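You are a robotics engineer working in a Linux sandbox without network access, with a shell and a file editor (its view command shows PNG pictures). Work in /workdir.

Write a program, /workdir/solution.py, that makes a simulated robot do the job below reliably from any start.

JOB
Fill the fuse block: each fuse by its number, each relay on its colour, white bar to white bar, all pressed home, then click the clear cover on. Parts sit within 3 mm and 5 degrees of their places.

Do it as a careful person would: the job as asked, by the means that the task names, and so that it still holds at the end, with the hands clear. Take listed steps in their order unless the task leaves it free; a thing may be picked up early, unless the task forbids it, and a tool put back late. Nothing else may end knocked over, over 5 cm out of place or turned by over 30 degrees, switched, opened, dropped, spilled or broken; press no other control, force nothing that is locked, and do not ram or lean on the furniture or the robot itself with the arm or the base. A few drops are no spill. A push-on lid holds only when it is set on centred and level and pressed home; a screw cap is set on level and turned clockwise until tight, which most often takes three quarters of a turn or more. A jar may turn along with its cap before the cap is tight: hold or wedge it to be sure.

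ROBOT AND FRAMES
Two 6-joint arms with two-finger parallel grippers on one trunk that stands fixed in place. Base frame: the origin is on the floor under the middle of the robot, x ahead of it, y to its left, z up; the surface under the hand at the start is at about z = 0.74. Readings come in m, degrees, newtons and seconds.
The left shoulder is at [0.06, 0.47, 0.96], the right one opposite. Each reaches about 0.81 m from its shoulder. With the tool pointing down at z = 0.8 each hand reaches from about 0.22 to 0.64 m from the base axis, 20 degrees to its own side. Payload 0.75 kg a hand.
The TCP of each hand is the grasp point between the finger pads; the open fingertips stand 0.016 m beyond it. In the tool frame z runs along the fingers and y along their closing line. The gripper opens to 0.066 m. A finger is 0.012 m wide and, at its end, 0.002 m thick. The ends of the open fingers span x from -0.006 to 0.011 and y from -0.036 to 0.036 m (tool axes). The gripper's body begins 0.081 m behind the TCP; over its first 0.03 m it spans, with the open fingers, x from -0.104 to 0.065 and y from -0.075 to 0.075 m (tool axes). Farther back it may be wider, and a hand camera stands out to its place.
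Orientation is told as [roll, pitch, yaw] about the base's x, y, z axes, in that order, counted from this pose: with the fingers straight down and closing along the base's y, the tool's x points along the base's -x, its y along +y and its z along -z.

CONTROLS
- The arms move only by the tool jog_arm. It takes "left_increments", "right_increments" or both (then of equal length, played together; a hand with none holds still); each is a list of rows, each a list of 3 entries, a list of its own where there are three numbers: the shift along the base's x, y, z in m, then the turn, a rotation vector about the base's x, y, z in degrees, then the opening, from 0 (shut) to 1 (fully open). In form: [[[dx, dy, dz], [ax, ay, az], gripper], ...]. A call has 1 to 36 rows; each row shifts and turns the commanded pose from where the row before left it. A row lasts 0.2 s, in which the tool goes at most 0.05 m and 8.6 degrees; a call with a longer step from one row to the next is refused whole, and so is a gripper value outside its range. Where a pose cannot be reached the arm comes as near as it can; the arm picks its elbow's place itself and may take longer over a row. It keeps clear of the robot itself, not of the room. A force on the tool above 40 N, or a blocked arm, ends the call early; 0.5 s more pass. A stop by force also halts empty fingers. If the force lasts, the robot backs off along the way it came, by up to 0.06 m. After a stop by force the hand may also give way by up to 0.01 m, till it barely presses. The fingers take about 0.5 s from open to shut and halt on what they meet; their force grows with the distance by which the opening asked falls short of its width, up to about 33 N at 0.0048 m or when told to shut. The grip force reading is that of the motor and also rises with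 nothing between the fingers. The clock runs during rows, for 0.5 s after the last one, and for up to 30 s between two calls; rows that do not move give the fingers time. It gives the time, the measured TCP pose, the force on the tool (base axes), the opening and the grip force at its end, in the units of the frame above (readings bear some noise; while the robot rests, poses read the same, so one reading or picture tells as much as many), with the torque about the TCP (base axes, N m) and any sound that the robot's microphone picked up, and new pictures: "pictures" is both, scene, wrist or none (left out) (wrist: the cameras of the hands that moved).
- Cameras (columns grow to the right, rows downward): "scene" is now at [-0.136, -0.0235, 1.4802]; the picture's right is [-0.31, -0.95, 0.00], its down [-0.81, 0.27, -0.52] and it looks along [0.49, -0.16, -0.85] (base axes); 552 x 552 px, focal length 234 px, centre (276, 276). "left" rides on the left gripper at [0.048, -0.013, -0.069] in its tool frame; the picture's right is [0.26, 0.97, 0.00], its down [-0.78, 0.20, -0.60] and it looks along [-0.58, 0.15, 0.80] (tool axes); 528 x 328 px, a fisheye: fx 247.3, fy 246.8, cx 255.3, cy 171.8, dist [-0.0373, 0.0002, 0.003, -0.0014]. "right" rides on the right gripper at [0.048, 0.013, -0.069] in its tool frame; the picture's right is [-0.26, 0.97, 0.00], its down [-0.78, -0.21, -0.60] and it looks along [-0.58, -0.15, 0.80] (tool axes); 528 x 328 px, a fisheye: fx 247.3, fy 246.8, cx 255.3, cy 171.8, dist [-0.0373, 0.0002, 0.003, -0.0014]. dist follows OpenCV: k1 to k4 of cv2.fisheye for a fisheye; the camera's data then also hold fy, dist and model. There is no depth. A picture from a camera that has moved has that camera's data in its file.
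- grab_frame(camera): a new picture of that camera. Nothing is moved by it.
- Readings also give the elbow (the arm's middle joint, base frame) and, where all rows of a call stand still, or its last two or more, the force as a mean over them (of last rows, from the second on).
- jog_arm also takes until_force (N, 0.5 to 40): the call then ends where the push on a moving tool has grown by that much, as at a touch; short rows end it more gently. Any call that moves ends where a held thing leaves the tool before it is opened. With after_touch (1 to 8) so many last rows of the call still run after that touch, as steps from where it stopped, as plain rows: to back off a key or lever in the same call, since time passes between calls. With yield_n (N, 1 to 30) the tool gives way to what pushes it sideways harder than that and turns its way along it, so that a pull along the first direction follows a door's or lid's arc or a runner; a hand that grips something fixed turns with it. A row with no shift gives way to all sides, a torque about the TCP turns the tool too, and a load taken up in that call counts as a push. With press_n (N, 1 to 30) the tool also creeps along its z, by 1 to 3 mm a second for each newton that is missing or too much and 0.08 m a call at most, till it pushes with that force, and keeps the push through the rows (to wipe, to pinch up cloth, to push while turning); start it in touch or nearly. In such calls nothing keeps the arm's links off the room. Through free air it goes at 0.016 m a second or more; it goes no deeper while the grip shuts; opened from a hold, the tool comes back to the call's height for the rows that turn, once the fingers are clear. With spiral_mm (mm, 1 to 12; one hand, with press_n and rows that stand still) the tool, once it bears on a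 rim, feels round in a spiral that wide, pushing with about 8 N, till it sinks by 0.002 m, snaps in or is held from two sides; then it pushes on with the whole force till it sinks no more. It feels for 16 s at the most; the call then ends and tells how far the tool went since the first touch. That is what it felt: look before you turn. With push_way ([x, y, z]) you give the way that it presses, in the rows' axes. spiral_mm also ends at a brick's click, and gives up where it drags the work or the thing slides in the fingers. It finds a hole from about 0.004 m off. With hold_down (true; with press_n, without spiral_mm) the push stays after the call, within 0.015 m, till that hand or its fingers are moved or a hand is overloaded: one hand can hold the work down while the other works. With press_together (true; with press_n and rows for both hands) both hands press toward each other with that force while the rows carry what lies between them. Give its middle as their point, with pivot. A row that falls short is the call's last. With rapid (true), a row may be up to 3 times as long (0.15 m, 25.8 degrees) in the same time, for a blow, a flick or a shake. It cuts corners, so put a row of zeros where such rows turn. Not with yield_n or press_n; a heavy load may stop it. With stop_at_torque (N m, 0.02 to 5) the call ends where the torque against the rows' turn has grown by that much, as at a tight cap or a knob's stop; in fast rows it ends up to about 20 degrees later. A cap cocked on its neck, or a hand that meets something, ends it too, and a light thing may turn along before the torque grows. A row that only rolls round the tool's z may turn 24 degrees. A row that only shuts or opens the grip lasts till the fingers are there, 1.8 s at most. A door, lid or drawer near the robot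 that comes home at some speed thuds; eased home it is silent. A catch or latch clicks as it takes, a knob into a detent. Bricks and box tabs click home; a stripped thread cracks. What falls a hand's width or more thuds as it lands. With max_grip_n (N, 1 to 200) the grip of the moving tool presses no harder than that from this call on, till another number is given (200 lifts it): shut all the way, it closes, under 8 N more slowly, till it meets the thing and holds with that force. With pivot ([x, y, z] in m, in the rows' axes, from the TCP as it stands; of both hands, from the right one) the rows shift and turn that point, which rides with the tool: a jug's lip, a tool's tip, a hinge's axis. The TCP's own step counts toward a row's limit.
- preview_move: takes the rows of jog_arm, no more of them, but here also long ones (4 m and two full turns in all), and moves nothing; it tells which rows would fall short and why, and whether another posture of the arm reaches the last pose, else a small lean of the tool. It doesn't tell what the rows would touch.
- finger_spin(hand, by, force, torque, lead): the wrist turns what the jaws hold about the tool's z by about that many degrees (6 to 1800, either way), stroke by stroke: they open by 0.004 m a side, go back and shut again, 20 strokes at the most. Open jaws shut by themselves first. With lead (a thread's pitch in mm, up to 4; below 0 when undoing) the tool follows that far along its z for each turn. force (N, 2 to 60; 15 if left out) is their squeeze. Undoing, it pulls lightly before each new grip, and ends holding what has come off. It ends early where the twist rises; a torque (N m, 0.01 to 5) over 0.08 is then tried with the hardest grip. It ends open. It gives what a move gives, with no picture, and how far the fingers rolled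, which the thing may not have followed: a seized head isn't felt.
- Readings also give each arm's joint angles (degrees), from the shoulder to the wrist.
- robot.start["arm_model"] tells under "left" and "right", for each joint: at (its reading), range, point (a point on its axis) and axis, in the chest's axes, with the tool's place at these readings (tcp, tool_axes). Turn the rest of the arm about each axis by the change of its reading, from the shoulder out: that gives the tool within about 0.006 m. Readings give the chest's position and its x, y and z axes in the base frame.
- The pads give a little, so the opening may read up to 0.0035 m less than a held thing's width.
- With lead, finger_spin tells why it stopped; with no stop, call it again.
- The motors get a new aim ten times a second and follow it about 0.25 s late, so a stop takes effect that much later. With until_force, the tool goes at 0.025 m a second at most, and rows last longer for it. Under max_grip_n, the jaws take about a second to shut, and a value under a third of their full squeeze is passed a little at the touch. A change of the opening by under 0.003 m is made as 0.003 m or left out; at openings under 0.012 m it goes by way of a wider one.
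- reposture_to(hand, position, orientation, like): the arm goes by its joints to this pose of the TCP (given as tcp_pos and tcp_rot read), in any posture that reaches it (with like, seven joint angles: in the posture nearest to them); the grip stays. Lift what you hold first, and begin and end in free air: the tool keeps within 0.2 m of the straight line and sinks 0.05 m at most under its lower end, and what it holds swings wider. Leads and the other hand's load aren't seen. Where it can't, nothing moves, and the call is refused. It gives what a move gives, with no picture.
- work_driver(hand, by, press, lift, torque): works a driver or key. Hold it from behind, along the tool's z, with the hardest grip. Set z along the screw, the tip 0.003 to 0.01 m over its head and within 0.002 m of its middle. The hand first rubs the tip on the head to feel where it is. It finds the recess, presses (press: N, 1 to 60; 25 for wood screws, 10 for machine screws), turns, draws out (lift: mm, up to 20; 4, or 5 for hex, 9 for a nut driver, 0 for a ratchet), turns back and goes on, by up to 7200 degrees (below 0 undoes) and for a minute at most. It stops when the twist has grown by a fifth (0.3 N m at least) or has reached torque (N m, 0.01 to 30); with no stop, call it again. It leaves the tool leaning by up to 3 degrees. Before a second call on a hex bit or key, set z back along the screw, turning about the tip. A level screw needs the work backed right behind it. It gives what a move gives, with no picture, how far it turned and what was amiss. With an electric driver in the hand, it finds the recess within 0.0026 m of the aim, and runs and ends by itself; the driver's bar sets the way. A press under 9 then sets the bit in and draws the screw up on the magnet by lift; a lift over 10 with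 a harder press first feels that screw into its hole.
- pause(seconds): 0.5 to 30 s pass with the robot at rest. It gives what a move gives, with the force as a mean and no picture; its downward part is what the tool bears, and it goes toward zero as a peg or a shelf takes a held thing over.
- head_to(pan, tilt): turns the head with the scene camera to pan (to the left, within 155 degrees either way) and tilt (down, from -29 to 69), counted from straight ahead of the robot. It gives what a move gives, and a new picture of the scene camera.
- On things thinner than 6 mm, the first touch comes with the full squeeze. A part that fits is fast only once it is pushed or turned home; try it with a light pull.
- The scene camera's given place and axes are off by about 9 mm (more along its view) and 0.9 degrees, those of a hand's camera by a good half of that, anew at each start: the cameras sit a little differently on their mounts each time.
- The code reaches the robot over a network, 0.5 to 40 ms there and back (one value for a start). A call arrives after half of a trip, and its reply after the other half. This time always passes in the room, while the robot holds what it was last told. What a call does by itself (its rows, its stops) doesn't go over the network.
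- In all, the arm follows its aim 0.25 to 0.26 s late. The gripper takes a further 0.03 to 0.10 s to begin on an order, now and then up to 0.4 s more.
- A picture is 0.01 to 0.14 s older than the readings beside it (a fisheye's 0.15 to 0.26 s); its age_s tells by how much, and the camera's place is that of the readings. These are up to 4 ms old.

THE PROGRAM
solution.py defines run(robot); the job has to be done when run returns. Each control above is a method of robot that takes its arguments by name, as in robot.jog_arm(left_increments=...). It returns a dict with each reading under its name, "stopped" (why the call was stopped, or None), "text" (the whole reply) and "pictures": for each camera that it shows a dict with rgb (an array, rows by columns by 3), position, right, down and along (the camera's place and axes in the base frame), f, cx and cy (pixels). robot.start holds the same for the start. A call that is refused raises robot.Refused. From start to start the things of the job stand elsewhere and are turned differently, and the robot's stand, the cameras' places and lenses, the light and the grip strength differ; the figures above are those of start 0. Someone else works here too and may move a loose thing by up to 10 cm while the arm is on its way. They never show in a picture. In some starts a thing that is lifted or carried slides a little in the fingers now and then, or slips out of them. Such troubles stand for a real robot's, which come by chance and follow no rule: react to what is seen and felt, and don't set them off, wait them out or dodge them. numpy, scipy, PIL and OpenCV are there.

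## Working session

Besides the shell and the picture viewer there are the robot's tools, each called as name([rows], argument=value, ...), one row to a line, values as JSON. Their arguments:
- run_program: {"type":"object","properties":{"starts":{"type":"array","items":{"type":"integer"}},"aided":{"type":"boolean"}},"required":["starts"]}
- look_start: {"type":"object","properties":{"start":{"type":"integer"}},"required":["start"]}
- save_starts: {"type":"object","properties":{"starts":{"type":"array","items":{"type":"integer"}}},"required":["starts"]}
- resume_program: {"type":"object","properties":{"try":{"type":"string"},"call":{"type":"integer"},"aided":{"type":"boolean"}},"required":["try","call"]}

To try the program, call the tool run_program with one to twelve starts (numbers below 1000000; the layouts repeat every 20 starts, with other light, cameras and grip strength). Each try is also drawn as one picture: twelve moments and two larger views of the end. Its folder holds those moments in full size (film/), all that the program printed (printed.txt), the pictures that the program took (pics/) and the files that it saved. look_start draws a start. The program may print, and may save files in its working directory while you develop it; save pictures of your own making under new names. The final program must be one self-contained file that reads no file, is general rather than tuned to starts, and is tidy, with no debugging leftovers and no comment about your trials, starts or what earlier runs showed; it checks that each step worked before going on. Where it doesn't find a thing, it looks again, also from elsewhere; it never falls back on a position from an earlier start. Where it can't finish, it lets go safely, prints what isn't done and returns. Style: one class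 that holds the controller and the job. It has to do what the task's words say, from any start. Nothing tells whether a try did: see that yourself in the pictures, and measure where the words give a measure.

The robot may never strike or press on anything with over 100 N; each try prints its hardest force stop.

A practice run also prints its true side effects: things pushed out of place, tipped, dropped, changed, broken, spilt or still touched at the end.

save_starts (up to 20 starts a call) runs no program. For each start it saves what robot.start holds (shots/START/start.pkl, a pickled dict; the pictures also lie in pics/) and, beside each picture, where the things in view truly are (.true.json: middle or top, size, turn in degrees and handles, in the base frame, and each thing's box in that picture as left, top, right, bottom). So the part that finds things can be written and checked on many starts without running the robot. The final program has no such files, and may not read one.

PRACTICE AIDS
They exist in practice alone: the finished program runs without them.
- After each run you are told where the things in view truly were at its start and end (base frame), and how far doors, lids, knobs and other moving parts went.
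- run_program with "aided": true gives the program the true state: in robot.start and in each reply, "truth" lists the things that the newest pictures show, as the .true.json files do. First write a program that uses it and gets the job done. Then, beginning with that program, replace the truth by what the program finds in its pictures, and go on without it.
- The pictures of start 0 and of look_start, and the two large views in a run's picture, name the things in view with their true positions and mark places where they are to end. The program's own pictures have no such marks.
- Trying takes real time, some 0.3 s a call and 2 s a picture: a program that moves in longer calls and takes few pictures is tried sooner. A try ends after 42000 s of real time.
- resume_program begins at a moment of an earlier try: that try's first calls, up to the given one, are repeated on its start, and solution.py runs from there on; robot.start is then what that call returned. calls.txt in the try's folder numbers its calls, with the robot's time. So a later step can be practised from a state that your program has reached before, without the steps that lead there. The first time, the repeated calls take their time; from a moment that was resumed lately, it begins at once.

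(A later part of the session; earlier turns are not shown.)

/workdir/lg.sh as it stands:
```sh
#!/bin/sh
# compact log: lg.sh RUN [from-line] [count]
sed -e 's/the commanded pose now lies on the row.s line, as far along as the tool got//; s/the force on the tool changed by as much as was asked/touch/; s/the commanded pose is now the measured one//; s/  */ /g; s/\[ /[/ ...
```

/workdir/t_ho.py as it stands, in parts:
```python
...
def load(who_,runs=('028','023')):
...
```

run_program(starts=[141,142,143,144,145,146,147,151,153,154,155,159], aided=true)

```text
start 141: the program ran to its end; ended at 877 s after 580 calls; force stops 0; side effects: none; picture: runs/029_start141/film.png
truly, at the start (base frame, m): fuse block middle [0.285, -0.193, 0.769], turned -89.0 degrees; blue cube relay middle [0.323, 0.065, 0.772], turned -89.0 degrees; grey cube relay middle [0.325, -0.035, 0.772], turned -89.0 degrees; green cube relay middle [0.348, 0.177, 0.759], turned 120.0 degrees; brown cube relay middle [0.324, 0.015, 0.772], turned -179.0 degrees; thirty amp fuse middle [0.209, 0.175, 0.744], turned 93.0 degrees; twenty amp fuse middle [0.23, 0.025, 0.771], turned -89.0 degrees; fifty amp fuse middle [0.23, -0.006, 0.771], turned -89.0 degrees; sixty amp fuse middle [0.348, 0.265, 0.744], turned 17.0 degrees; twenty amp fuse middle [0.231, -0.037, 0.771], turned -89.0 degrees; forty amp fuse middle [0.23, 0.056, 0.771], turned -89.0 degrees; clear fuse cover middle [0.285, -0.43, 0.784], turned -89.0 degrees; sponge middle [0.465, 0.04, 0.756]; multimeter knob middle [0.491, -0.3, 0.776], turned to 0.0 degrees (shut 0.0, open 120.0); lithium cell middle [0.452, -0.2, 0.749], turned -78.0 degrees; spliced wire with shrink sleeve middle [0.472, -0.075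, 0.743], turned -76.0 degrees
truly, at the end (base frame, m): fuse block middle [0.285, -0.194, 0.769], turned -89.0 degrees; blue cube relay middle [0.314, -0.126, 0.794], turned -89.0 degrees; grey cube relay middle [0.314, -0.171, 0.794], turned -89.0 degrees; green cube relay middle [0.315, -0.216, 0.794], turned -89.0 degrees; brown cube relay middle [0.316, -0.261, 0.794], turned -89.0 degrees; thirty amp fuse middle [0.271, -0.119, 0.791], turned 91.0 degrees; twenty amp fuse middle [0.272, -0.149, 0.791], turned -89.0 degrees; fifty amp fuse middle [0.272, -0.179, 0.791], turned -89.0 degrees; sixty amp fuse middle [0.273, -0.209, 0.791], turned 91.0 degrees; twenty amp fuse middle [0.273, -0.239, 0.791], turned -89.0 degrees; forty amp fuse middle [0.273, -0.269, 0.791], turned -89.0 degrees; clear fuse cover middle [0.293, -0.194, 0.804], turned -89.0 degrees; red test probe middle [0.45, -0.41, 0.745], turned -90.0 degrees; black test probe middle [0.474, -0.41, 0.745], turned -90.0 degrees; multimeter knob middle [0.491, -0.3, 0.776], turned to 0.0 degrees (shut 0.0, open 120.0); usb hub middle [0.465, 0.44, 0.749], turned -90.0 degrees
truly, parts that move: multimeter knob turns from 0 (shut) to 120 (open) degrees: 0 at the start, 0 to 0 on the way, 0 at the end
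The block is filled and covered.
end t=877 calls 580 cpu 31

start 142: the program ran to its end; ended at 1099 s after 668 calls; force stops 0; side effects: none; picture: runs/029_start142/film.png
truly, at the start (base frame, m): fuse block middle [0.288, -0.208, 0.769], turned -90.0 degrees; blue cube relay middle [0.328, 0.05, 0.772], turned -90.0 degrees; grey cube relay middle [0.329, -0.05, 0.772], turned -90.0 degrees; green cube relay middle [0.367, 0.111, 0.766], turned -138.0 degrees; brown cube relay middle [0.328, 0.0, 0.772], turned -180.0 degrees; thirty amp fuse middle [0.384, 0.193, 0.744], turned -176.0 degrees; twenty amp fuse middle [0.234, 0.011, 0.771], turned -90.0 degrees; fifty amp fuse middle [0.234, -0.02, 0.771], turned -90.0 degrees; sixty amp fuse middle [0.233, 0.104, 0.771], turned -90.0 degrees; twenty amp fuse middle [0.254, -0.059, 0.771], turned 41.0 degrees; forty amp fuse middle [0.234, 0.042, 0.771], turned -90.0 degrees; clear fuse cover middle [0.286, -0.445, 0.784], turned -90.0 degrees; multimeter knob middle [0.491, -0.3, 0.776], turned to 0.0 degrees (shut 0.0, open 120.0); multimeter middle [0.505, -0.305, 0.754], turned -90.0 degrees; red test probe middle [0.45, -0.41, 0.745], turned -90.0 degrees; black test lead plug middle [0.525, -0.352, 0.748], turned 90.0 degrees
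truly, at the end (base frame, m): fuse block middle [0.285, -0.21, 0.769], turned -89.0 degrees; blue cube relay middle [0.314, -0.142, 0.794], turned -90.0 degrees; grey cube relay middle [0.315, -0.187, 0.794], turned -90.0 degrees; green cube relay middle [0.316, -0.232, 0.794], turned -89.0 degrees; brown cube relay middle [0.316, -0.277, 0.794], turned -90.0 degrees; thirty amp fuse middle [0.272, -0.135, 0.791], turned 91.0 degrees; twenty amp fuse middle [0.272, -0.165, 0.791], turned -89.0 degrees; fifty amp fuse middle [0.273, -0.195, 0.791], turned -89.0 degrees; sixty amp fuse middle [0.273, -0.225, 0.791], turned 91.0 degrees; twenty amp fuse middle [0.274, -0.255, 0.791], turned -89.0 degrees; forty amp fuse middle [0.274, -0.285, 0.791], turned -89.0 degrees; clear fuse cover middle [0.293, -0.21, 0.804], turned -89.0 degrees; red test probe middle [0.45, -0.41, 0.745], turned -90.0 degrees; memory stick middle [0.465, 0.468, 0.775], turned -90.0 degrees; black test probe middle [0.474, -0.41, 0.745], turned -90.0 degrees; multimeter knob middle [0.491, -0.3, 0.776], turned to 0.0 degrees (shut 0.0, open 120.0)
truly, parts that move: multimeter knob turns from 0 (shut) to 120 (open) degrees: 0 at the start, 0 to 0 on the way, 0 at the end
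The block is filled and covered.
end t=1099 calls 668 cpu 31

start 143: the program ran to its end; ended at 1532 s after 792 calls; force stops 0; side effects: none; picture: runs/029_start143/film.png
truly, at the start (base frame, m): fuse block middle [0.388, -0.202, 0.769], turned -89.0 degrees; blue cube relay middle [0.424, 0.057, 0.772], turned -89.0 degrees; grey cube relay middle [0.426, -0.043, 0.772], turned -89.0 degrees; green cube relay middle [0.423, 0.213, 0.754], turned 95.0 degrees; brown cube relay middle [0.425, 0.007, 0.772], turned -179.0 degrees; thirty amp fuse middle [0.352, 0.118, 0.77], turned -3.0 degrees; twenty amp fuse middle [0.331, 0.016, 0.771], turned -89.0 degrees; fifty amp fuse middle [0.332, -0.015, 0.771], turned -89.0 degrees; sixty amp fuse middle [0.477, 0.208, 0.744], turned -61.0 degrees; twenty amp fuse middle [0.332, -0.046, 0.771], turned -89.0 degrees; forty amp fuse middle [0.33, 0.047, 0.771], turned -89.0 degrees; clear fuse cover middle [0.389, -0.439, 0.784], turned -89.0 degrees; blue work board middle [0.384, -0.202, 0.753], turned -89.0 degrees; sponge middle [0.565, 0.04, 0.756]; lithium cell middle [0.552, -0.2, 0.749], turned -78.0 degrees; spliced wire with shrink sleeve middle [0.572, -0.075, 0.743], turned -76.0 degrees
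truly, at the end (base frame, m): fuse block middle [0.387, -0.202, 0.769], turned -89.0 degrees; blue cube relay middle [0.416, -0.134, 0.794], turned -89.0 degrees; grey cube relay middle [0.417, -0.179, 0.794], turned -89.0 degrees; green cube relay middle [0.418, -0.224, 0.794], turned -89.0 degrees; brown cube relay middle [0.419, -0.269, 0.794], turned -89.0 degrees; twenty amp fuse middle [0.374, -0.158, 0.791], turned 91.0 degrees; sixty amp fuse middle [0.536, 0.155, 0.744], turned -1.0 degrees; clear fuse cover middle [0.389, -0.439, 0.784], turned -89.0 degrees; blue work board middle [0.384, -0.203, 0.753], turned -89.0 degrees; red test probe middle [0.55, -0.41, 0.745], turned -90.0 degrees; black test probe middle [0.574, -0.41, 0.745], turned -90.0 degrees; memory stick middle [0.565, 0.468, 0.775], turned -90.0 degrees; multimeter knob middle [0.591, -0.3, 0.776], turned to 0.0 degrees (shut 0.0, open 120.0); usb hub middle [0.565, 0.44, 0.749], turned -90.0 degrees; multimeter middle [0.605, -0.305, 0.754], turned -90.0 degrees; lithium cell middle [0.552, -0.2, 0.749], turned -78.0 degrees
truly, parts that move: multimeter knob turns from 0 (shut) to 120 (open) degrees: 0 at the start, 0 to 0 on the way, 0 at the end
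Setback: the left arm did not get through: stopped in row 4 (left hand): the held thing left the tool; the commanded pose is now the measured one.
Setback: the blue fuse has slipped from the left hand.
Setback: the blue fuse cannot be grasped as it lies.
Setback: the blue fuse cannot be grasped as it lies.
Setback: the blue fuse cannot be grasped as it lies.
Setback: the blue fuse cannot be grasped as it lies.
Setback: the blue fuse cannot be grasped as it lies.
Setback: the blue fuse cannot be grasped as it lies.
Setback: the blue fuse cannot be grasped as it lies.
Setback: the blue fuse cannot be grasped as it lies.
Setback: the blue fuse cannot be grasped as it lies.
Setback: the blue fuse cannot be grasped as it lies.
Setback: the blue fuse cannot be grasped as it lies.
Setback: the blue fuse cannot be grasped as it lies.
Setback: the blue fuse cannot be grasped as it lies.
Setback: the blue fuse cannot be grasped as it lies.
Setback: the blue fuse cannot be grasped as it lies.
Setback: the blue fuse cannot be grasped as it lies.
Setback: the blue fuse cannot be grasped as it lies.
Setback: the blue fuse cannot be grasped as it lies.
Setback: the blue fuse cannot be grasped as it lies.
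Setback: the blue fuse cannot be grasped as it lies.
Setback: the blue fuse cannot be grasped as it lies.
Setback: the blue fuse cannot be grasped as it lies.
Setback: the blue fuse cannot be grasped as it lies.
Setback: the blue fuse cannot be grasped as it lies.
Setback: the blue fuse cannot be grasped as it lies.
Setback: the blue fuse cannot be grasped as it lies.
Setback: the blue fuse cannot be grasped as it lies.
Setback: the blue fuse cannot be grasped as it lies.
Not in place: blue fuse, cover
end t=1532 calls 792 cpu 263

start 144: the program ran to its end; ended at 1280 s after 776 calls; force stops 0; side effects: none; picture: runs/029_start144/film.png
truly, at the start (base frame, m): fuse block middle [0.349, -0.161, 0.769], turned -89.0 degrees; blue cube relay middle [0.457, 0.167, 0.761], turned 44.0 degrees; grey cube relay middle [0.473, -0.044, 0.754], turned -2.0 degrees; green cube relay middle [0.376, 0.211, 0.754], turned 132.0 degrees; brown cube relay middle [0.428, 0.013, 0.766], turned 3.0 degrees; thirty amp fuse middle [0.291, 0.119, 0.771], turned -89.0 degrees; twenty amp fuse middle [0.292, 0.057, 0.771], turned -89.0 degrees; fifty amp fuse middle [0.293, 0.026, 0.771], turned -89.0 degrees; sixty amp fuse middle [0.272, 0.225, 0.744], turned 98.0 degrees; twenty amp fuse middle [0.294, -0.005, 0.771], turned -89.0 degrees; forty amp fuse middle [0.292, 0.088, 0.771], turned -89.0 degrees; clear fuse cover middle [0.348, -0.413, 0.784], turned 84.0 degrees; blue work board middle [0.345, -0.161, 0.753], turned -89.0 degrees; lithium cell middle [0.502, -0.15, 0.749], turned -78.0 degrees; sponge middle [0.515, 0.09, 0.756]; spliced wire with shrink sleeve middle [0.522, -0.025, 0.743], turned -76.0 degrees
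truly, at the end (base frame, m): fuse block middle [0.348, -0.162, 0.769], turned -89.0 degrees; blue cube relay middle [0.377, -0.094, 0.794], turned -90.0 degrees; grey cube relay middle [0.378, -0.139, 0.794], turned -89.0 degrees; brown cube relay middle [0.379, -0.229, 0.794], turned -89.0 degrees; thirty amp fuse middle [0.334, -0.087, 0.791], turned 91.0 degrees; twenty amp fuse middle [0.335, -0.117, 0.791], turned 91.0 degrees; fifty amp fuse middle [0.336, -0.147, 0.791], turned -89.0 degrees; sixty amp fuse middle [0.336, -0.177, 0.791], turned 91.0 degrees; twenty amp fuse middle [0.337, -0.207, 0.791], turned -89.0 degrees; forty amp fuse middle [0.337, -0.237, 0.791], turned 91.0 degrees; clear fuse cover middle [0.356, -0.161, 0.804], turned 91.0 degrees; red test probe middle [0.5, -0.36, 0.745], turned -90.0 degrees; black test probe middle [0.524, -0.36, 0.745], turned -90.0 degrees; memory stick middle [0.515, 0.518, 0.775], turned -90.0 degrees; usb hub middle [0.515, 0.49, 0.749], turned -90.0 degrees; multimeter knob middle [0.541, -0.25, 0.776], turned to 0.0 degrees (shut 0.0, open 120.0)
truly, parts that move: multimeter knob turns from 0 (shut) to 120 (open) degrees: 0 at the start, 0 to 0 on the way, 0 at the end
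Setback: the right arm did not get through: stopped in row 4 (right hand): the held thing left the tool; the commanded pose is now the measured one.
Setback: the cover has slipped from the right hand.
The block is filled and covered.
end t=1280 calls 776 cpu 45

start 145: the program ran to its end; ended at 1052 s after 653 calls; force stops 0; side effects: none; picture: runs/029_start145/film.png
truly, at the start (base frame, m): fuse block middle [0.349, -0.31, 0.769], turned -90.0 degrees; blue cube relay middle [0.41, 0.044, 0.763], turned 90.0 degrees; grey cube relay middle [0.462, -0.166, 0.754], turned 115.0 degrees; green cube relay middle [0.437, 0.085, 0.754], turned -53.0 degrees; brown cube relay middle [0.391, -0.102, 0.772], turned -180.0 degrees; thirty amp fuse middle [0.296, -0.029, 0.771], turned -90.0 degrees; twenty amp fuse middle [0.297, -0.091, 0.771], turned -90.0 degrees; fifty amp fuse middle [0.297, -0.122, 0.771], turned -90.0 degrees; sixty amp fuse middle [0.317, 0.079, 0.744], turned 137.0 degrees; twenty amp fuse middle [0.297, -0.153, 0.771], turned -90.0 degrees; forty amp fuse middle [0.296, -0.06, 0.771], turned -90.0 degrees; clear fuse cover middle [0.346, -0.547, 0.784], turned -90.0 degrees; sponge middle [0.515, -0.06, 0.756]; multimeter knob middle [0.541, -0.4, 0.776], turned to 0.0 degrees (shut 0.0, open 120.0); blue work board middle [0.345, -0.31, 0.753], turned -90.0 degrees; lithium cell middle [0.502, -0.3, 0.749], turned -78.0 degrees
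truly, at the end (base frame, m): fuse block middle [0.348, -0.31, 0.769], turned -90.0 degrees; blue cube relay middle [0.378, -0.243, 0.794], turned -90.0 degrees; grey cube relay middle [0.378, -0.288, 0.794], turned -90.0 degrees; green cube relay middle [0.378, -0.333, 0.794], turned -90.0 degrees; brown cube relay middle [0.378, -0.378, 0.794], turned -90.0 degrees; thirty amp fuse middle [0.336, -0.235, 0.791], turned -90.0 degrees; twenty amp fuse middle [0.336, -0.265, 0.791], turned -90.0 degrees; fifty amp fuse middle [0.336, -0.295, 0.791], turned -90.0 degrees; sixty amp fuse middle [0.336, -0.325, 0.791], turned 90.0 degrees; twenty amp fuse middle [0.336, -0.355, 0.791], turned -90.0 degrees; forty amp fuse middle [0.336, -0.385, 0.791], turned -90.0 degrees; clear fuse cover middle [0.356, -0.31, 0.804], turned 90.0 degrees; blue work board middle [0.345, -0.31, 0.753], turned -90.0 degrees; memory stick middle [0.515, 0.368, 0.775], turned -90.0 degrees; multimeter knob middle [0.541, -0.4, 0.776], turned to 0.0 degrees (shut 0.0, open 120.0); lithium cell middle [0.502, -0.3, 0.749], turned -78.0 degrees
truly, parts that move: multimeter knob turns from 0 (shut) to 120 (open) degrees: 0 at the start, 0 to 0 on the way, 0 at the end
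Setback: the fingers did not shut on the right thing.
Setback: the fingers did not shut on the right thing.
The block is filled and covered.
end t=1052 calls 653 cpu 27

start 146: the program ran to its end; ended at 3297 s after 1467 calls; force stops 0; side effects: none; picture: runs/029_start146/film.png
truly, at the start (base frame, m): fuse block middle [0.284, -0.209, 0.769], turned -91.0 degrees; blue cube relay middle [0.329, 0.049, 0.772], turned -91.0 degrees; grey cube relay middle [0.327, -0.051, 0.772], turned -91.0 degrees; green cube relay middle [0.347, 0.174, 0.758], turned 113.0 degrees; brown cube relay middle [0.328, -0.001, 0.772], turned 179.0 degrees; thirty amp fuse middle [0.226, 0.144, 0.752], turned 90.0 degrees; twenty amp fuse middle [0.234, 0.011, 0.771], turned -91.0 degrees; fifty amp fuse middle [0.234, -0.02, 0.771], turned -91.0 degrees; sixty amp fuse middle [0.247, 0.241, 0.744], turned -46.0 degrees; twenty amp fuse middle [0.233, -0.051, 0.771], turned -91.0 degrees; forty amp fuse middle [0.274, 0.073, 0.756], turned 87.0 degrees; clear fuse cover middle [0.303, -0.449, 0.784], turned 174.0 degrees; sponge middle [0.465, 0.04, 0.756]; spliced wire with shrink sleeve middle [0.472, -0.075, 0.743], turned -76.0 degrees; blue work board middle [0.28, -0.209, 0.753], turned -91.0 degrees; multimeter knob middle [0.491, -0.3, 0.776], turned to 0.0 degrees (shut 0.0, open 120.0)
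truly, at the end (base frame, m): fuse block middle [0.284, -0.209, 0.769], turned -91.0 degrees; blue cube relay middle [0.314, -0.142, 0.793], turned -90.0 degrees; grey cube relay middle [0.314, -0.187, 0.794], turned -91.0 degrees; green cube relay middle [0.313, -0.232, 0.794], turned -91.0 degrees; brown cube relay middle [0.312, -0.277, 0.794], turned -91.0 degrees; thirty amp fuse middle [0.272, -0.134, 0.791], turned 89.0 degrees; twenty amp fuse middle [0.272, -0.164, 0.791], turned -91.0 degrees; fifty amp fuse middle [0.271, -0.194, 0.791], turned -91.0 degrees; sixty amp fuse middle [0.271, -0.224, 0.791], turned 89.0 degrees; twenty amp fuse middle [0.271, -0.254, 0.791], turned -91.0 degrees; forty amp fuse middle [0.27, -0.284, 0.791], turned 89.0 degrees; clear fuse cover middle [0.354, -0.283, 0.806], turned -114.0 degrees; red test probe middle [0.45, -0.41, 0.745], turned -90.0 degrees; memory stick middle [0.465, 0.468, 0.775], turned -90.0 degrees; usb hub middle [0.465, 0.44, 0.749], turned -90.0 degrees; black test probe middle [0.474, -0.41, 0.745], turned -90.0 degrees
truly, parts that move: multimeter knob turns from 0 (shut) to 120 (open) degrees: 0 at the start, 0 to 0 on the way, 0 at the end
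Setback: the right arm did not get through: stopped in row 16 (right hand): the held thing left the tool; the commanded pose is now the measured one.
Setback: the cover has slipped from the right hand.
Setback: the cover is not found.
Setback: the cover is not found.
Setback: the cover is not found.
Setback: the cover is not found.
Setback: the cover is not found.
Setback: the cover is not found.
Setback: the cover is not found.
Setback: the cover is not found.
Setback: the cover is not found.
Setback: the cover is not found.
Setback: the cover is not found.
Setback: the cover is not found.
Setback: the cover is not found.
Setback: the cover is not found.
Setback: the cover is not found.
Setback: the cover is not found.
Setback: the cover is not found.
Setback: the cover is not found.
Setback: the cover is not found.
Setback: the cover is not found.
Setback: the cover is not found.
Setback: the cover is not found.
Setback: the cover is not found.
Setback: the cover is not found.
Setback: the cover is not found.
Setback: the cover is not found.
Setback: the cover is not found.
Setback: the cover is not found.
Not in place: cover
end t=3297 calls 1467 cpu 212

start 147: the program ran to its end; ended at 1286 s after 833 calls; force stops 0; side effects: none; picture: runs/029_start147/film.png
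truly, at the start (base frame, m): fuse block middle [0.346, -0.125, 0.769], turned -91.0 degrees; blue cube relay middle [0.392, 0.133, 0.772], turned -91.0 degrees; grey cube relay middle [0.484, -0.024, 0.754], turned 8.0 degrees; green cube relay middle [0.463, 0.187, 0.759], turned 11.0 degrees; brown cube relay middle [0.391, 0.083, 0.772], turned 179.0 degrees; thirty amp fuse middle [0.298, 0.157, 0.771], turned -91.0 degrees; twenty amp fuse middle [0.297, 0.095, 0.771], turned -91.0 degrees; fifty amp fuse middle [0.297, 0.064, 0.771], turned -91.0 degrees; sixty amp fuse middle [0.337, 0.202, 0.756], turned -71.0 degrees; twenty amp fuse middle [0.296, 0.033, 0.771], turned -91.0 degrees; forty amp fuse middle [0.298, 0.126, 0.771], turned -91.0 degrees; clear fuse cover middle [0.339, -0.362, 0.784], turned -91.0 degrees; blue work board middle [0.342, -0.125, 0.753], turned -91.0 degrees; sponge middle [0.515, 0.09, 0.756]; lithium cell middle [0.502, -0.15, 0.749], turned -78.0 degrees; multimeter knob middle [0.541, -0.25, 0.776], turned to 0.0 degrees (shut 0.0, open 120.0)
truly, at the end (base frame, m): fuse block middle [0.346, -0.125, 0.769], turned -91.0 degrees; blue cube relay middle [0.377, -0.058, 0.794], turned -91.0 degrees; grey cube relay middle [0.376, -0.103, 0.794], turned -91.0 degrees; green cube relay middle [0.375, -0.148, 0.794], turned -91.0 degrees; brown cube relay middle [0.375, -0.193, 0.794], turned -91.0 degrees; thirty amp fuse middle [0.334, -0.05, 0.791], turned -91.0 degrees; twenty amp fuse middle [0.334, -0.08, 0.791], turned -91.0 degrees; fifty amp fuse middle [0.334, -0.11, 0.791], turned -91.0 degrees; sixty amp fuse middle [0.333, -0.14, 0.791], turned 89.0 degrees; twenty amp fuse middle [0.333, -0.17, 0.791],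 turned -91.0 degrees; forty amp fuse middle [0.332, -0.2, 0.791], turned 89.0 degrees; clear fuse cover middle [0.354, -0.125, 0.804], turned -91.0 degrees; red test probe middle [0.5, -0.36, 0.745], turned -90.0 degrees; black test probe middle [0.524, -0.36, 0.745], turned -90.0 degrees; multimeter knob middle [0.541, -0.25, 0.776], turned to 0.0 degrees (shut 0.0, open 120.0); usb hub middle [0.515, 0.49, 0.749], turned -90.0 degrees
truly, parts that move: multimeter knob turns from 0 (shut) to 120 (open) degrees: 0 at the start, 0 to 0 on the way, 0 at the end
The block is filled and covered.
end t=1286 calls 833 cpu 72

start 151: the program ran to its end; ended at 1349 s after 841 calls; force stops 0; side effects: none; picture: runs/029_start151/film.png
truly, at the start (base frame, m): fuse block middle [0.34, -0.121, 0.769], turned -89.0 degrees; blue cube relay middle [0.377, 0.138, 0.772], turned -89.0 degrees; grey cube relay middle [0.478, -0.02, 0.754], turned -118.0 degrees; green cube relay middle [0.426, 0.253, 0.758], turned 80.0 degrees; brown cube relay middle [0.378, 0.088, 0.772], turned -179.0 degrees; thirty amp fuse middle [0.283, 0.159, 0.771], turned -89.0 degrees; twenty amp fuse middle [0.284, 0.097, 0.771], turned -89.0 degrees; fifty amp fuse middle [0.284, 0.066, 0.771], turned -89.0 degrees; sixty amp fuse middle [0.307, 0.226, 0.756], turned 57.0 degrees; twenty amp fuse middle [0.285, 0.035, 0.771], turned -89.0 degrees; forty amp fuse middle [0.283, 0.128, 0.771], turned -89.0 degrees; clear fuse cover middle [0.34, -0.358, 0.784], turned -89.0 degrees; sponge middle [0.515, 0.09, 0.756]; blue work board middle [0.336, -0.121, 0.753], turned -89.0 degrees; lithium cell middle [0.502, -0.15, 0.749], turned -78.0 degrees; spliced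 wire with shrink sleeve middle [0.522, -0.025, 0.743], turned -76.0 degrees
truly, at the end (base frame, m): fuse block middle [0.339, -0.122, 0.769], turned -89.0 degrees; blue cube relay middle [0.368, -0.054, 0.793], turned -88.0 degrees; grey cube relay middle [0.369, -0.099, 0.794], turned -88.0 degrees; green cube relay middle [0.37, -0.144, 0.794], turned -88.0 degrees; brown cube relay middle [0.37, -0.189, 0.794], turned -89.0 degrees; thirty amp fuse middle [0.326, -0.047, 0.791], turned 91.0 degrees; twenty amp fuse middle [0.326, -0.077, 0.791], turned 91.0 degrees; fifty amp fuse middle [0.327, -0.107, 0.791], turned 91.0 degrees; sixty amp fuse middle [0.327, -0.137, 0.791], turned 91.0 degrees; twenty amp fuse middle [0.328, -0.167, 0.791], turned -89.0 degrees; forty amp fuse middle [0.328, -0.197, 0.791], turned 91.0 degrees; clear fuse cover middle [0.347, -0.122, 0.804], turned -89.0 degrees; red test probe middle [0.5, -0.36, 0.745], turned -90.0 degrees; black test probe middle [0.524, -0.36, 0.745], turned -90.0 degrees; multimeter knob middle [0.541, -0.25, 0.776], turned to 0.0 degrees (shut 0.0, open 120.0); usb hub middle [0.515, 0.49, 0.749], turned -90.0 degrees
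truly, parts that move: multimeter knob turns from 0 (shut) to 120 (open) degrees: 0 at the start, 0 to 0 on the way, 0 at the end
Setback: the fingers did not shut on the right thing.
The block is filled and covered.
end t=1349 calls 841 cpu 66

start 153: the program ran to its end; ended at 1398 s after 891 calls; force stops 0; side effects: none; picture: runs/029_start153/film.png
truly, at the start (base frame, m): fuse block middle [0.43, -0.132, 0.769], turned -78.0 degrees; blue cube relay middle [0.442, 0.149, 0.772], turned -90.0 degrees; grey cube relay middle [0.524, 0.068, 0.754], turned -63.0 degrees; green cube relay middle [0.513, 0.238, 0.761], turned -22.0 degrees; brown cube relay middle [0.442, 0.1, 0.772], turned 180.0 degrees; thirty amp fuse middle [0.349, 0.173, 0.771], turned -90.0 degrees; twenty amp fuse middle [0.389, 0.101, 0.756], turned 76.0 degrees; fifty amp fuse middle [0.393, 0.031, 0.756], turned 64.0 degrees; sixty amp fuse middle [0.349, 0.204, 0.771], turned -90.0 degrees; twenty amp fuse middle [0.348, 0.049, 0.771], turned -90.0 degrees; forty amp fuse middle [0.348, 0.142, 0.771], turned -90.0 degrees; clear fuse cover middle [0.406, -0.396, 0.784], turned -81.0 degrees; blue work board middle [0.395, -0.108, 0.753], turned -90.0 degrees; lithium cell middle [0.552, -0.1, 0.749], turned -78.0 degrees; sponge middle [0.565, 0.14, 0.756]; multimeter knob middle [0.591, -0.2, 0.776], turned to 0.0 degrees (shut 0.0, open 120.0)
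truly, at the end (base frame, m): fuse block middle [0.43, -0.132, 0.769], turned -78.0 degrees; blue cube relay middle [0.444, -0.06, 0.794], turned -78.0 degrees; grey cube relay middle [0.454, -0.104, 0.794], turned -77.0 degrees; green cube relay middle [0.464, -0.148, 0.794], turned -77.0 degrees; brown cube relay middle [0.473, -0.192, 0.794], turned -78.0 degrees; thirty amp fuse middle [0.402, -0.062, 0.791], turned 102.0 degrees; twenty amp fuse middle [0.408, -0.091, 0.791], turned 102.0 degrees; fifty amp fuse middle [0.415, -0.12, 0.791], turned 102.0 degrees; sixty amp fuse middle [0.421, -0.15, 0.791], turned 102.0 degrees; twenty amp fuse middle [0.427, -0.179, 0.791], turned 102.0 degrees; forty amp fuse middle [0.434, -0.208, 0.791], turned 102.0 degrees; clear fuse cover middle [0.437, -0.131, 0.804], turned -78.0 degrees; red test probe middle [0.55, -0.31, 0.745], turned -90.0 degrees; black test probe middle [0.574, -0.31, 0.745], turned -90.0 degrees; multimeter knob middle [0.591, -0.2, 0.776], turned to 0.0 degrees (shut 0.0, open 120.0); blue work board middle [0.395, -0.108, 0.753], turned -90.0 degrees
truly, parts that move: multimeter knob turns from 0 (shut) to 120 (open) degrees: 0 at the start, 0 to 0 on the way, 0 at the end
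The block is filled and covered.
end t=1398 calls 891 cpu 62

start 154: the program ran to its end; ended at 1243 s after 774 calls; force stops 0; side effects: none; picture: runs/029_start154/film.png
truly, at the start (base frame, m): fuse block middle [0.352, -0.14, 0.769], turned -90.0 degrees; blue cube relay middle [0.394, 0.118, 0.772], turned -90.0 degrees; grey cube relay middle [0.449, 0.012, 0.766], turned -12.0 degrees; green cube relay middle [0.404, 0.23, 0.759], turned 121.0 degrees; brown cube relay middle [0.394, 0.068, 0.772], turned 180.0 degrees; thirty amp fuse middle [0.295, 0.204, 0.756], turned 3.0 degrees; twenty amp fuse middle [0.3, 0.079, 0.771], turned -90.0 degrees; fifty amp fuse middle [0.3, 0.048, 0.771], turned -90.0 degrees; sixty amp fuse middle [0.258, 0.279, 0.744], turned 13.0 degrees; twenty amp fuse middle [0.3, 0.017, 0.771], turned -90.0 degrees; forty amp fuse middle [0.3, 0.11, 0.771], turned -90.0 degrees; clear fuse cover middle [0.348, -0.377, 0.784], turned -90.0 degrees; blue work board middle [0.348, -0.14, 0.753], turned -90.0 degrees; sponge middle [0.515, 0.09, 0.756]; scrap basin middle [0.645, 0.26, 0.791], turned -90.0 degrees; old heat sink middle [0.609, 0.275, 0.752], turned -105.0 degrees
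truly, at the end (base frame, m): fuse block middle [0.352, -0.14, 0.769], turned -90.0 degrees; blue cube relay middle [0.382, -0.073, 0.794], turned -90.0 degrees; grey cube relay middle [0.382, -0.118, 0.794], turned -91.0 degrees; green cube relay middle [0.382, -0.163, 0.794], turned -90.0 degrees; brown cube relay middle [0.382, -0.208, 0.794], turned -90.0 degrees; thirty amp fuse middle [0.339, -0.065, 0.791], turned 90.0 degrees; twenty amp fuse middle [0.339, -0.095, 0.791], turned -90.0 degrees; fifty amp fuse middle [0.339, -0.125, 0.791], turned 90.0 degrees; sixty amp fuse middle [0.339, -0.155, 0.791], turned 90.0 degrees; twenty amp fuse middle [0.339, -0.185, 0.791], turned -90.0 degrees; forty amp fuse middle [0.339, -0.215, 0.791], turned -90.0 degrees; clear fuse cover middle [0.36, -0.14, 0.804], turned -90.0 degrees; red test probe middle [0.5, -0.36, 0.745], turned -90.0 degrees; black test probe middle [0.524, -0.36, 0.745], turned -90.0 degrees; multimeter knob middle [0.541, -0.25, 0.776], turned to 0.0 degrees (shut 0.0, open 120.0); usb hub middle [0.515, 0.49, 0.749], turned -90.0 degrees
truly, parts that move: multimeter knob turns from 0 (shut) to 120 (open) degrees: 0 at the start, 0 to 0 on the way, 0 at the end
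The block is filled and covered.
end t=1243 calls 774 cpu 54

start 155: the program ran to its end; ended at 1160 s after 760 calls; force stops 0; side effects: none; picture: runs/029_start155/film.png
truly, at the start (base frame, m): fuse block middle [0.338, -0.159, 0.769], turned -89.0 degrees; blue cube relay middle [0.376, 0.1, 0.772], turned -89.0 degrees; grey cube relay middle [0.378, 0.0, 0.772], turned -89.0 degrees; green cube relay middle [0.43, 0.245, 0.754], turned 127.0 degrees; brown cube relay middle [0.377, 0.05, 0.772], turned -179.0 degrees; thirty amp fuse middle [0.261, 0.234, 0.744], turned 175.0 degrees; twenty amp fuse middle [0.283, 0.06, 0.771], turned -89.0 degrees; fifty amp fuse middle [0.283, 0.029, 0.771], turned -89.0 degrees; sixty amp fuse middle [0.282, 0.153, 0.771], turned -89.0 degrees; twenty amp fuse middle [0.306, -0.034, 0.756], turned -1.0 degrees; forty amp fuse middle [0.282, 0.091, 0.771], turned -89.0 degrees; clear fuse cover middle [0.361, -0.393, 0.784], turned -116.0 degrees; blue work board middle [0.334, -0.159, 0.753], turned -89.0 degrees; lithium cell middle [0.502, -0.15, 0.749], turned -78.0 degrees; sponge middle [0.515, 0.09, 0.756]; multimeter knob middle [0.541, -0.25, 0.776], turned to 0.0 degrees (shut 0.0, open 120.0)
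truly, at the end (base frame, m): fuse block middle [0.338, -0.159, 0.769], turned -89.0 degrees; blue cube relay middle [0.367, -0.091, 0.794], turned -89.0 degrees; grey cube relay middle [0.368, -0.136, 0.794], turned -89.0 degrees; green cube relay middle [0.368, -0.181, 0.794], turned -89.0 degrees; brown cube relay middle [0.369, -0.226, 0.794], turned -89.0 degrees; thirty amp fuse middle [0.325, -0.084, 0.791], turned 91.0 degrees; twenty amp fuse middle [0.325, -0.114, 0.791], turned -89.0 degrees; fifty amp fuse middle [0.326, -0.144, 0.791], turned -89.0 degrees; sixty amp fuse middle [0.326, -0.174, 0.791], turned 91.0 degrees; twenty amp fuse middle [0.326, -0.204, 0.791], turned 91.0 degrees; forty amp fuse middle [0.327, -0.234, 0.791], turned 91.0 degrees; clear fuse cover middle [0.346, -0.159, 0.804], turned -89.0 degrees; red test probe middle [0.5, -0.36, 0.745], turned -90.0 degrees; black test probe middle [0.524, -0.36, 0.745], turned -90.0 degrees; multimeter knob middle [0.541, -0.25, 0.776], turned to 0.0 degrees (shut 0.0, open 120.0); usb hub middle [0.515, 0.49, 0.749], turned -90.0 degrees
truly, parts that move: multimeter knob turns from 0 (shut) to 120 (open) degrees: 0 at the start, 0 to 0 on the way, 0 at the end
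The block is filled and covered.
end t=1160 calls 760 cpu 53

start 159: the program ran to its end; ended at 1051 s after 673 calls; force stops 0; side effects: none; picture: runs/029_start159/film.png
truly, at the start (base frame, m): fuse block middle [0.352, -0.19, 0.769], turned -90.0 degrees; blue cube relay middle [0.394, 0.068, 0.772], turned -90.0 degrees; grey cube relay middle [0.484, -0.06, 0.754], turned 51.0 degrees; green cube relay middle [0.448, 0.183, 0.754], turned -94.0 degrees; brown cube relay middle [0.394, 0.018, 0.772], turned 180.0 degrees; thirty amp fuse middle [0.325, 0.169, 0.751], turned 53.0 degrees; twenty amp fuse middle [0.3, 0.029, 0.771], turned -90.0 degrees; fifty amp fuse middle [0.3, -0.002, 0.771], turned -90.0 degrees; sixty amp fuse middle [0.3, 0.188, 0.744], turned -28.0 degrees; twenty amp fuse middle [0.3, -0.033, 0.771], turned -90.0 degrees; forty amp fuse middle [0.3, 0.06, 0.771], turned -90.0 degrees; clear fuse cover middle [0.376, -0.424, 0.784], turned -109.0 degrees; blue work board middle [0.348, -0.19, 0.753], turned -90.0 degrees; sponge middle [0.515, 0.04, 0.756]; lithium cell middle [0.502, -0.2, 0.749], turned -78.0 degrees; spliced wire with shrink sleeve middle [0.522, -0.075, 0.743], turned -76.0 degrees
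truly, at the end (base frame, m): fuse block middle [0.351, -0.191, 0.769], turned -90.0 degrees; blue cube relay middle [0.381, -0.123, 0.794], turned -90.0 degrees; grey cube relay middle [0.381, -0.168, 0.794], turned -90.0 degrees; green cube relay middle [0.381, -0.213, 0.794], turned -89.0 degrees; brown cube relay middle [0.381, -0.258, 0.794], turned -91.0 degrees; thirty amp fuse middle [0.339, -0.116, 0.791], turned 90.0 degrees; twenty amp fuse middle [0.339, -0.146, 0.791], turned -90.0 degrees; fifty amp fuse middle [0.339, -0.176, 0.791], turned -90.0 degrees; sixty amp fuse middle [0.339, -0.206, 0.791], turned 90.0 degrees; twenty amp fuse middle [0.339, -0.236, 0.791], turned -90.0 degrees; forty amp fuse middle [0.339, -0.266, 0.791], turned 90.0 degrees; clear fuse cover middle [0.359, -0.191, 0.804], turned -90.0 degrees; red test probe middle [0.5, -0.41, 0.745], turned -90.0 degrees; black test probe middle [0.524, -0.41, 0.745], turned -90.0 degrees; memory stick middle [0.515, 0.468, 0.775], turned -90.0 degrees; multimeter knob middle [0.541, -0.3, 0.776], turned to 0.0 degrees (shut 0.0, open 120.0)
truly, parts that move: multimeter knob turns from 0 (shut) to 120 (open) degrees: 0 at the start, 0 to 0 on the way, 0 at the end
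The block is filled and covered.
end t=1051 calls 673 cpu 36
```

```bash
cd /workdir
python3 sm.py 029 | cut -c1-170 | grep -v "cannot be grasped\|cover is not found\|plan blue fuse \[53" | head -70
```

```text
== 029_start141 end t=877 calls 580 cpu 31 | feed p90 [1.3 0.9 1.1] max [3.3 2.  2.4] clicks 18,18,23,23,23,23,28,23,23,28,23 circles 4 E0 [ 9.3  1.5 -0.7] share min 0.42
    plan green fuse [217. 169. 744.] lead 0.23 err [7.7 0. 0.] tilt 90/88 NONE
== 029_start142 end t=1099 calls 668 cpu 31 | feed p90 [1.5 1.9 4.9] max [ 3.9  4.6 12.6] clicks 23,23,23,18,28,28,28,23,34,34,23 circles 16 E0 [-6.6  0.4 -0.4] share min
    refit 300 check_hold sc 0.51 [-1.1 -0.9 -0.6] [-0.2 -0. -0.2] err [-6. -1.5 7.8] tilt 1/9 was [-5.6 -0.1 8.4] t 1/9
    refit 336 check_hold sc 0.51 [0. 0.1 0.] [-0.1 -0. -0.] err [-11.2 -5.2 6.6] tilt 36/39 was [-11.2 -5.2 6.6] t 36/39
== 029_start143 end t=1532 calls 792 cpu 263 | feed p90 [1.2 0.9 1.2] max [1.7 1.6 2.8] clicks 18,18,23,18,23,23,28,28,23 circles 2 E0 [ 5.2 -2.3  0.2] share min 0.39
    [203] stopped in row 4 (left hand): the held thing left the tool; the commanded pose is now the measured one
    !! 203 ('the left arm did not get through: stopped in row 4 (left hand): the held thing left the tool; the commanded pose is now t <lay 202 t=324 left
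    !! 205 ('the blue fuse has slipped from the left hand') <lay 202 t=324 left
    plan blue fuse [547. 153. 744.] lead 0.31 err [4.9 -1.9 0.2] tilt 90/88 NONE
    plan blue fuse [547. 153. 744.] lead 0.39 err [5.1 -1.6 0.2] tilt 90/88 NONE
    plan blue fuse [547. 153. 744.] lead 0.37 err [5.1 -1.9 0.2] tilt 90/88 NONE
    plan blue fuse [548. 153. 744.] lead 0.33 err [5.2 -1.8 0.2] tilt 90/88 NONE
    plan blue fuse [547. 153. 744.] lead 0.39 err [5. -1.8 0.2] tilt 90/88 NONE
    plan blue fuse [547. 153. 744.] lead 0.35 err [5. -2. 0.2] tilt 90/88 NONE
    plan blue fuse [548. 153. 744.] lead 0.33 err [5.4 -2. 0.2] tilt 90/88 NONE
    plan blue fuse [547. 153. 744.] lead 0.39 err [5. -1.9 0.2] tilt 90/88 NONE
    plan blue fuse [547. 153. 744.] lead 0.38 err [4.9 -1.9 0.2] tilt 90/88 NONE
    plan blue fuse [548. 153. 744.] lead 0.32 err [5.3 -2. 0.2] tilt 90/88 NONE
== 029_start144 end t=1280 calls 776 cpu 45 | feed p90 [1.1 1.4 1.2] max [2.3 2.4 2.2] clicks 18,23,18,23,18,28,23,28,28,23,18 circles 5 E0 [ 2.8  7.7 -0.5] share min 0.3
    bars [-3. -97. -83. -43.]
    [691] stopped in row 4 (right hand): the held thing left the tool; the commanded pose is now the measured one
    !! 691 ('the right arm did not get through: stopped in row 4 (right hand): the held thing left the tool; the commanded pose is now <close_cover 673 t=1085
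    !! 693 ('the cover has slipped from the right hand') <close_cover 673 t=1085
== 029_start145 end t=1052 calls 653 cpu 27 | feed p90 [1.1 0.9 1.1] max [2.2 1.6 1.3] clicks 23,28,28,23,28,28,28,28,23,34,23 circles 4 E0 [ 3.2   0.3  -0.85] share min 
    !! 442 ('the fingers did not shut on the right thing') <pick 427 t=679 green relay
    !! 464 ('the fingers did not shut on the right thing') <pick 451 t=714 green relay
== 029_start146 end t=3297 calls 1467 cpu 212 | feed p90 [1.1 1.3 1.4] max [2.  1.8 1.6] clicks 18,23,18,23,18,28,23,28,23,28 circles 3 E0 [ 0.2 -1.1 -0.6] share min 0.39
    found green fuse [233. 141. 753.] lead 0.05 err [0.9 -1.4 2.2] tilt 104/87
    plan green fuse [232. 141. 751.] lead 0.16 err [-0.3 -2.6 -1.1] tilt 87/87 NONE
    [652] stopped in row 16 (right hand): the held thing left the tool; the commanded pose is now the measured one
    !! 652 ('the right arm did not get through: stopped in row 16 (right hand): the held thing left the tool; the commanded pose is no <close_cover 634 t=1000
    !! 654 ('the cover has slipped from the right hand') <close_cover 634 t=1000
== 029_start147 end t=1286 calls 833 cpu 72 | feed p90 [1.  1.  1.2] max [1.8 1.4 3.1] clicks 23,23,23,23,18,23,28,23,23,23,18 circles 4 E0 [ 0.3 -2.9 -0.5] share min 0.4
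== 029_start151 end t=1349 calls 841 cpu 66 | feed p90 [0.8 1.  1.1] max [1.3 1.6 2.6] clicks 14,23,23,23,18,23,28,18,28,23,18 circles 3 E0 [-5.   0.1 -0.5] share min 0.3
    !! 509 ('the fingers did not shut on the right thing') <pick 491 t=779 grey relay
== 029_start153 end t=1398 calls 891 cpu 62 | feed p90 [1.2 1.1 1.2] max [1.7 1.4 2.4] clicks 18,18,14,18,14,18,23,23,23,23,18 circles 1 E0 [-1.4 -0.4 -0.5] share min 0.2
== 029_start154 end t=1243 calls 774 cpu 54 | feed p90 [0.9 1.  0.9] max [1.3 2.  2. ] clicks 23,18,18,18,18,18,23,18,28,23,23 circles 2 E0 [ 1.7 -0.5 -0.7] share min 0.4
    found green relay NONE
== 029_start155 end t=1160 calls 760 cpu 53 | feed p90 [1.2 1.1 1.2] max [1.9 1.8 2.2] clicks 14,23,18,18,23,23,23,23,23,28,23 circles 1 E0 [-5.8  1.  -0.6] share min 0.5
== 029_start159 end t=1051 calls 673 cpu 36 | feed p90 [1.1 0.9 1. ] max [2.3 1.6 2.1] clicks 18,23,18,18,18,23,23,28,28,23,18 circles 3 E0 [ 1.2  0.2 -0.6] share min 0.2
```

```bash
cd /workdir; for r in 144 146; do n=$(grep -n "^close_cover" runs/029_start$r/log.txt | head -1 | cut -d: -f1); ./lg.sh 029_start$r $n 44 150 | grep -v "bear\|found"; done; ls runs/029_start146/covers | head -20 | tr '\n' ' '; python3 - <<'E'
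import pickle,trial,numpy as np,cv2,glob
from job import *
fs=sorted(glob.glob('runs/029_start146/covers/*.pkl'))
ims=[]
for f in fs[2:4]:
    views=pickle.load(open(f,'rb'))[0]; ims+=[v.rgb[:,:,::-1] for v in views[:3]]
cv2.imwrite('v/m.png',np.vstack([np.hstack(ims[:3]),np.hstack(ims[3:6])]))
E
```

```text
close_cover 673 t=1085
 cover 681 sc 0.66 [-0.5 -0.8 -0.3] [0.1 0. 0.4] err [10.4 7.3 -0.1] yaw 84.6/84.0
 cover 681 sc 0.25 [-2.6 0.5 0.9] [0.1 -0.1 0.2] err [10.8 7.4 -10.9] yaw 84.4/84.0
 cover 681 sc 0.37 [0.7 0.8 0.2] [-0.1 1.8 -0.3] err [155.8 29.2 20.4] yaw -88.1/84.0
 cover 681 sc 0.36 [-1.9 2.5 -1.7] [0.4 -4. -2.3] err [155.1 40.3 32.6] yaw -88.1/84.0
 cover 681 sc 0.24 [-0.6 -0. -0.7] [1.6 -0.7 -0.3] err [26.7 -7.1 51.6] yaw -88.1/84.0
 cover 683 sc 0.44 [0.8 -0.6 -0.2] [0. 0. -0.1] err [11.1 8. -0.3] yaw 84.5/84.0
 feed 689 n4 [0.2 -0. 0.1] [0.1 0.1 -0.1]
 take 690 [0.4 0.4 0.8] [-0.1 0.2 0.1] w 13.3 F [-2.6 -0.8 3.1]
 [691] stopped in row 4 (right hand): the held thing left the tool; 
!! 691 RuntimeError('the right arm did not get through: stopped in row 4 (right hand): the held thing left the tool; ')
!! 693 RuntimeError('the cover has slipped from the right hand')
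survey 695 t=1121
close_cover 728 t=1195
 cover 737 sc 0.65 [0.1 0.9 -0.4] [0. 0.1 0.6] err [10. 7.5 -0.2] yaw 84.8/84.0
 cover 737 sc 0.27 [-1.6 0.2 1.2] [0.2 0.1 0.7] err [10.4 7.8 -10.5] yaw 84.8/84.0
 cover 737 sc 0.27 [0.3 2.4 -3.4] [3.1 1.5 -0.2] err [156.2 59.1 16.9] yaw -88.0/84.0
 cover 737 sc 0.28 [1.6 -0.4 -0.6] [2.1 0.9 -0.6] err [155.7 45.5 33.6] yaw -88.4/84.0
 cover 737 sc 0.31 [-0.5 -1.6 0.7] [2.2 -1. -0.4] err [-88.8 129.4 53.] yaw 89.7/84.0
 cover 739 sc 0.44 [0.8 -0.6 -0.2] [0. 0. -0.1] err [10.6 8.3 -0.4] yaw 84.7/84.0
 feed 745 n4 [0.4 0.6 0.6] [-0.2 0.1 0.]
 take 746 [0.5 0.3 0.9] [-0.2 0.2 0.] w 13.3 F [-2.6 -2.6 1.9]
 cover 748 sc 0.49 [0.2 -0.2 0.] [-0.2 0.6 0.2] err [5.7 9.8 -1.2] yaw 92.4/91.0
 feed 755 n7 [-0.9 -0.1 0.2] [0. -0.3 -0.]
 cover 775 sc 0.53 [0.1 1. -0.8] [0.2 0. 0.] err [6. 7.8 -1.1] yaw -87.8/91.0
close_cover 634 t=1000
 cover 642 sc 0.60 [0.9 -0.5 -1.] [0.2 0. 0.8] err [1.1 -1.2 -0.8] yaw -5.7/174.0
 cover 642 sc 0.25 [1.1 0.7 1.8] [0.5 0.1 0.7] err [1.5 -1.9 -10.1] yaw -5.8/174.0
 cover 642 sc 0.23 [1.3 -1.8 1.6] [1.2 1.7 0.6] err [146.9 3.4 21.5] yaw -87.9/174.0
 cover 642 sc 0.35 [-0.2 0. 0.4] [1.1 0.4 0.4] err [-169.8 -63.1 34.9] yaw -90.1/174.0
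 cover 642 sc 0.27 [0.7 -1.8 0.5] [3.2 -0.1 -0.3] err [26.6 148.4 52.6] yaw -90.7/174.0
 cover 644 sc 0.72 [0.1 0.3 -0.2] [-0. 0. -0.2] err [1.2 -0.9 -1.] yaw -5.9/174.0
 feed 650 n4 [-0.2 -0.6 0.3] [0.2 0.3 -0.1]
 take 651 [-0.7 -0.3 0.3] [0.1 0.2 0.] w 13.2 F [-5.5 0.4 2.2]
 [652] stopped in row 16 (right hand): the held thing left the tool; 
!! 652 RuntimeError('the right arm did not get through: stopped in row 16 (right hand): the held thing left the tool; ')
!! 654 RuntimeError('the cover has slipped from the right hand')
survey 656 t=1041
close_cover 689 t=1117
 cover 698 sc 0.25 [1.6 0.5 0.] [0.1 0. -1.] err [115.5 -169. -21.9] yaw -91.4/-114.0
 cover 698 sc 0.21 [1. 1.3 -0.2] [-0.1 0.1 0.3] err [98.3 -174.2 -34.] yaw -90.0/-114.0
 cover 698 sc 0.23 [1.1 -1.5 0.6] [0.5 0.9 0.5] err [100. -130.2 -1.3] yaw -83.8/-114.0
 cover 698 sc 0.26 [-0.1 -1. 1.5] [2.6 -0.5 -0.4] err [64.9 -143.1 13.7] yaw -90.7/-114.0
 cover 698 sc 0.25 [-0. -0.8 -0.7] [-2.1 -0.7 -0.1] err [-117.4 -8.1 29.7] yaw -90.4/-114.0
 cover 706 sc 0.30 [0.7 1.2 -0.4] [-0.2 -0.1 0.3] err [-63.8 70.9 -22.1] yaw -90.1/-114.0
 cover 706 sc 0.36 [0.5 0.2 -0.4] [-0. 0.2 -0.1] err [-58.8 71.2 -34.1] yaw -90.4/-114.0
 cover 706 sc 0.31 [0.5 0.9 -2.] [-1.1 -0.4 -0.1] err [-60.4 70.9 -3.7] yaw -90.4/-114.0
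 cover 706 sc 0.29 [0.4 0.2 -0.6] [-3.4 0.5 0.1] err [-130.9 201.8 11.7] yaw -90.2/-114.0
 cover 706 sc 0.21 [0.4 0. -0.4] [-0.5 -0.6 0.4] err [-116.1 225.4 29.9] yaw -90.0/-114.0
 cover 715 sc 0.26 [1.2 -0.4 0.3] [-0.2 0.1 0.7] err [138.5 -164.6 -21.7] yaw -89.7/-114.0
 cover 715 sc 0.24 [1.1 -0.8 -0.1] [-0. 0.1 -0.2] err [144.3 -174.6 -34.] yaw -84.6/-114.0
 cover 715 sc 0.26 [0.5 0.3 -1.1] [-1.1 -0.2 -0.2] err [129.3 -129.9 -3.1] yaw -86.5/-114.0
 cover 715 sc 0.24 [0.7 -0.1 -0.1] [-0.4 0.1 -0.2] err [115.1 -146. 12.] yaw -86.5/-114.0
 cover 715 sc 0.23 [1.2 -0.4 0.2] [-1.1 -0.2 -1.8] err [104.5 -164.5 30.3] yaw -88.1/-114.0
close_cover 717 t=1196
 cover 725 sc 0.24 [-0.3 1. -0.1] [0.1 0. -0.8] err [114.1 -149. -22.] yaw -91.1/-114.0
 cover 725 sc 0.24 [0.6 -1.3 0.1] [0.1 -0. -0.3] err [105.8 -153.9 -33.8] yaw -90.6/-114.0
 cover 725 sc 0.20 [1.5 -1.6 1.7] [2.4 2.2 1.1] err [96.2 -162.1 -0.2] yaw -87.2/-114.0
 cover 725 sc 0.36 [0.6 0.4 0.6] [0.8 -0.1 0.3] err [-220.6 -228. 13.4] yaw -90.1/-114.0
 cover 725 sc 0.31 [0.1 -0.1 0.9] [2.3 -1.4 -0.4] err [63.6 -193.5 31.2] yaw -90.8/-114.0
 cover 733 sc 0.39 [-1.4 0.2 -0.8] [-0. -0.1 0.2] err [-60.7 83. -22.5] yaw -90.1/-114.0
 cover 733 sc 0.37 [1.2 -1.3 0.6] [-0.1 -0. -0.3] err [-60.3 70.3 -33.2] yaw -90.6/-114.0
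 cover 733 sc 0.26 [1.2 0.7 1.4] [-0.6 0.4 -0.5] err [-99.6 214.8 -0.3] yaw -90.8/-114.0
 cover 733 sc 0.28 [1.5 1.1 -1.] [-0.5 0.2 -0.7] err [87.3 -58.6 11.1] yaw -87.0/-114.0
 cover 733 sc 0.29 [-0.8 -0.4 0.4] [0.6 2. 0.5] err [-72.3 227.1 30.6] yaw -89.8/-114.0
 cover 742 sc 0.13 [1.4 0.5 0.] [0. 0.2 -0.4] err [-94.6 -175.5 -21.5] yaw -90.7/-114.0
 cover 742 sc 0.26 [-0.8 -1.3 -0.] [0.1 0. 0.] err [139.7 -154.8 -34.] yaw -82.3/-114.0
 cover 742 sc 0.26 [-0.5 1.1 -3.6] [1.3 1.4 0.5] err [130.7 -128.4 -5.5] yaw -85.8/-114.0
0642.pkl 0644.pkl 0698.pkl 0706.pkl 0715.pkl 0725.pkl 0733.pkl 0742.pkl 0753.pkl 0761.pkl 0771.pkl 0781.pkl 0789.pkl 0798.pkl 0808.pkl 0816.pkl 0825.pkl 0836.pkl 0844.pkl 0854.pkl 
```

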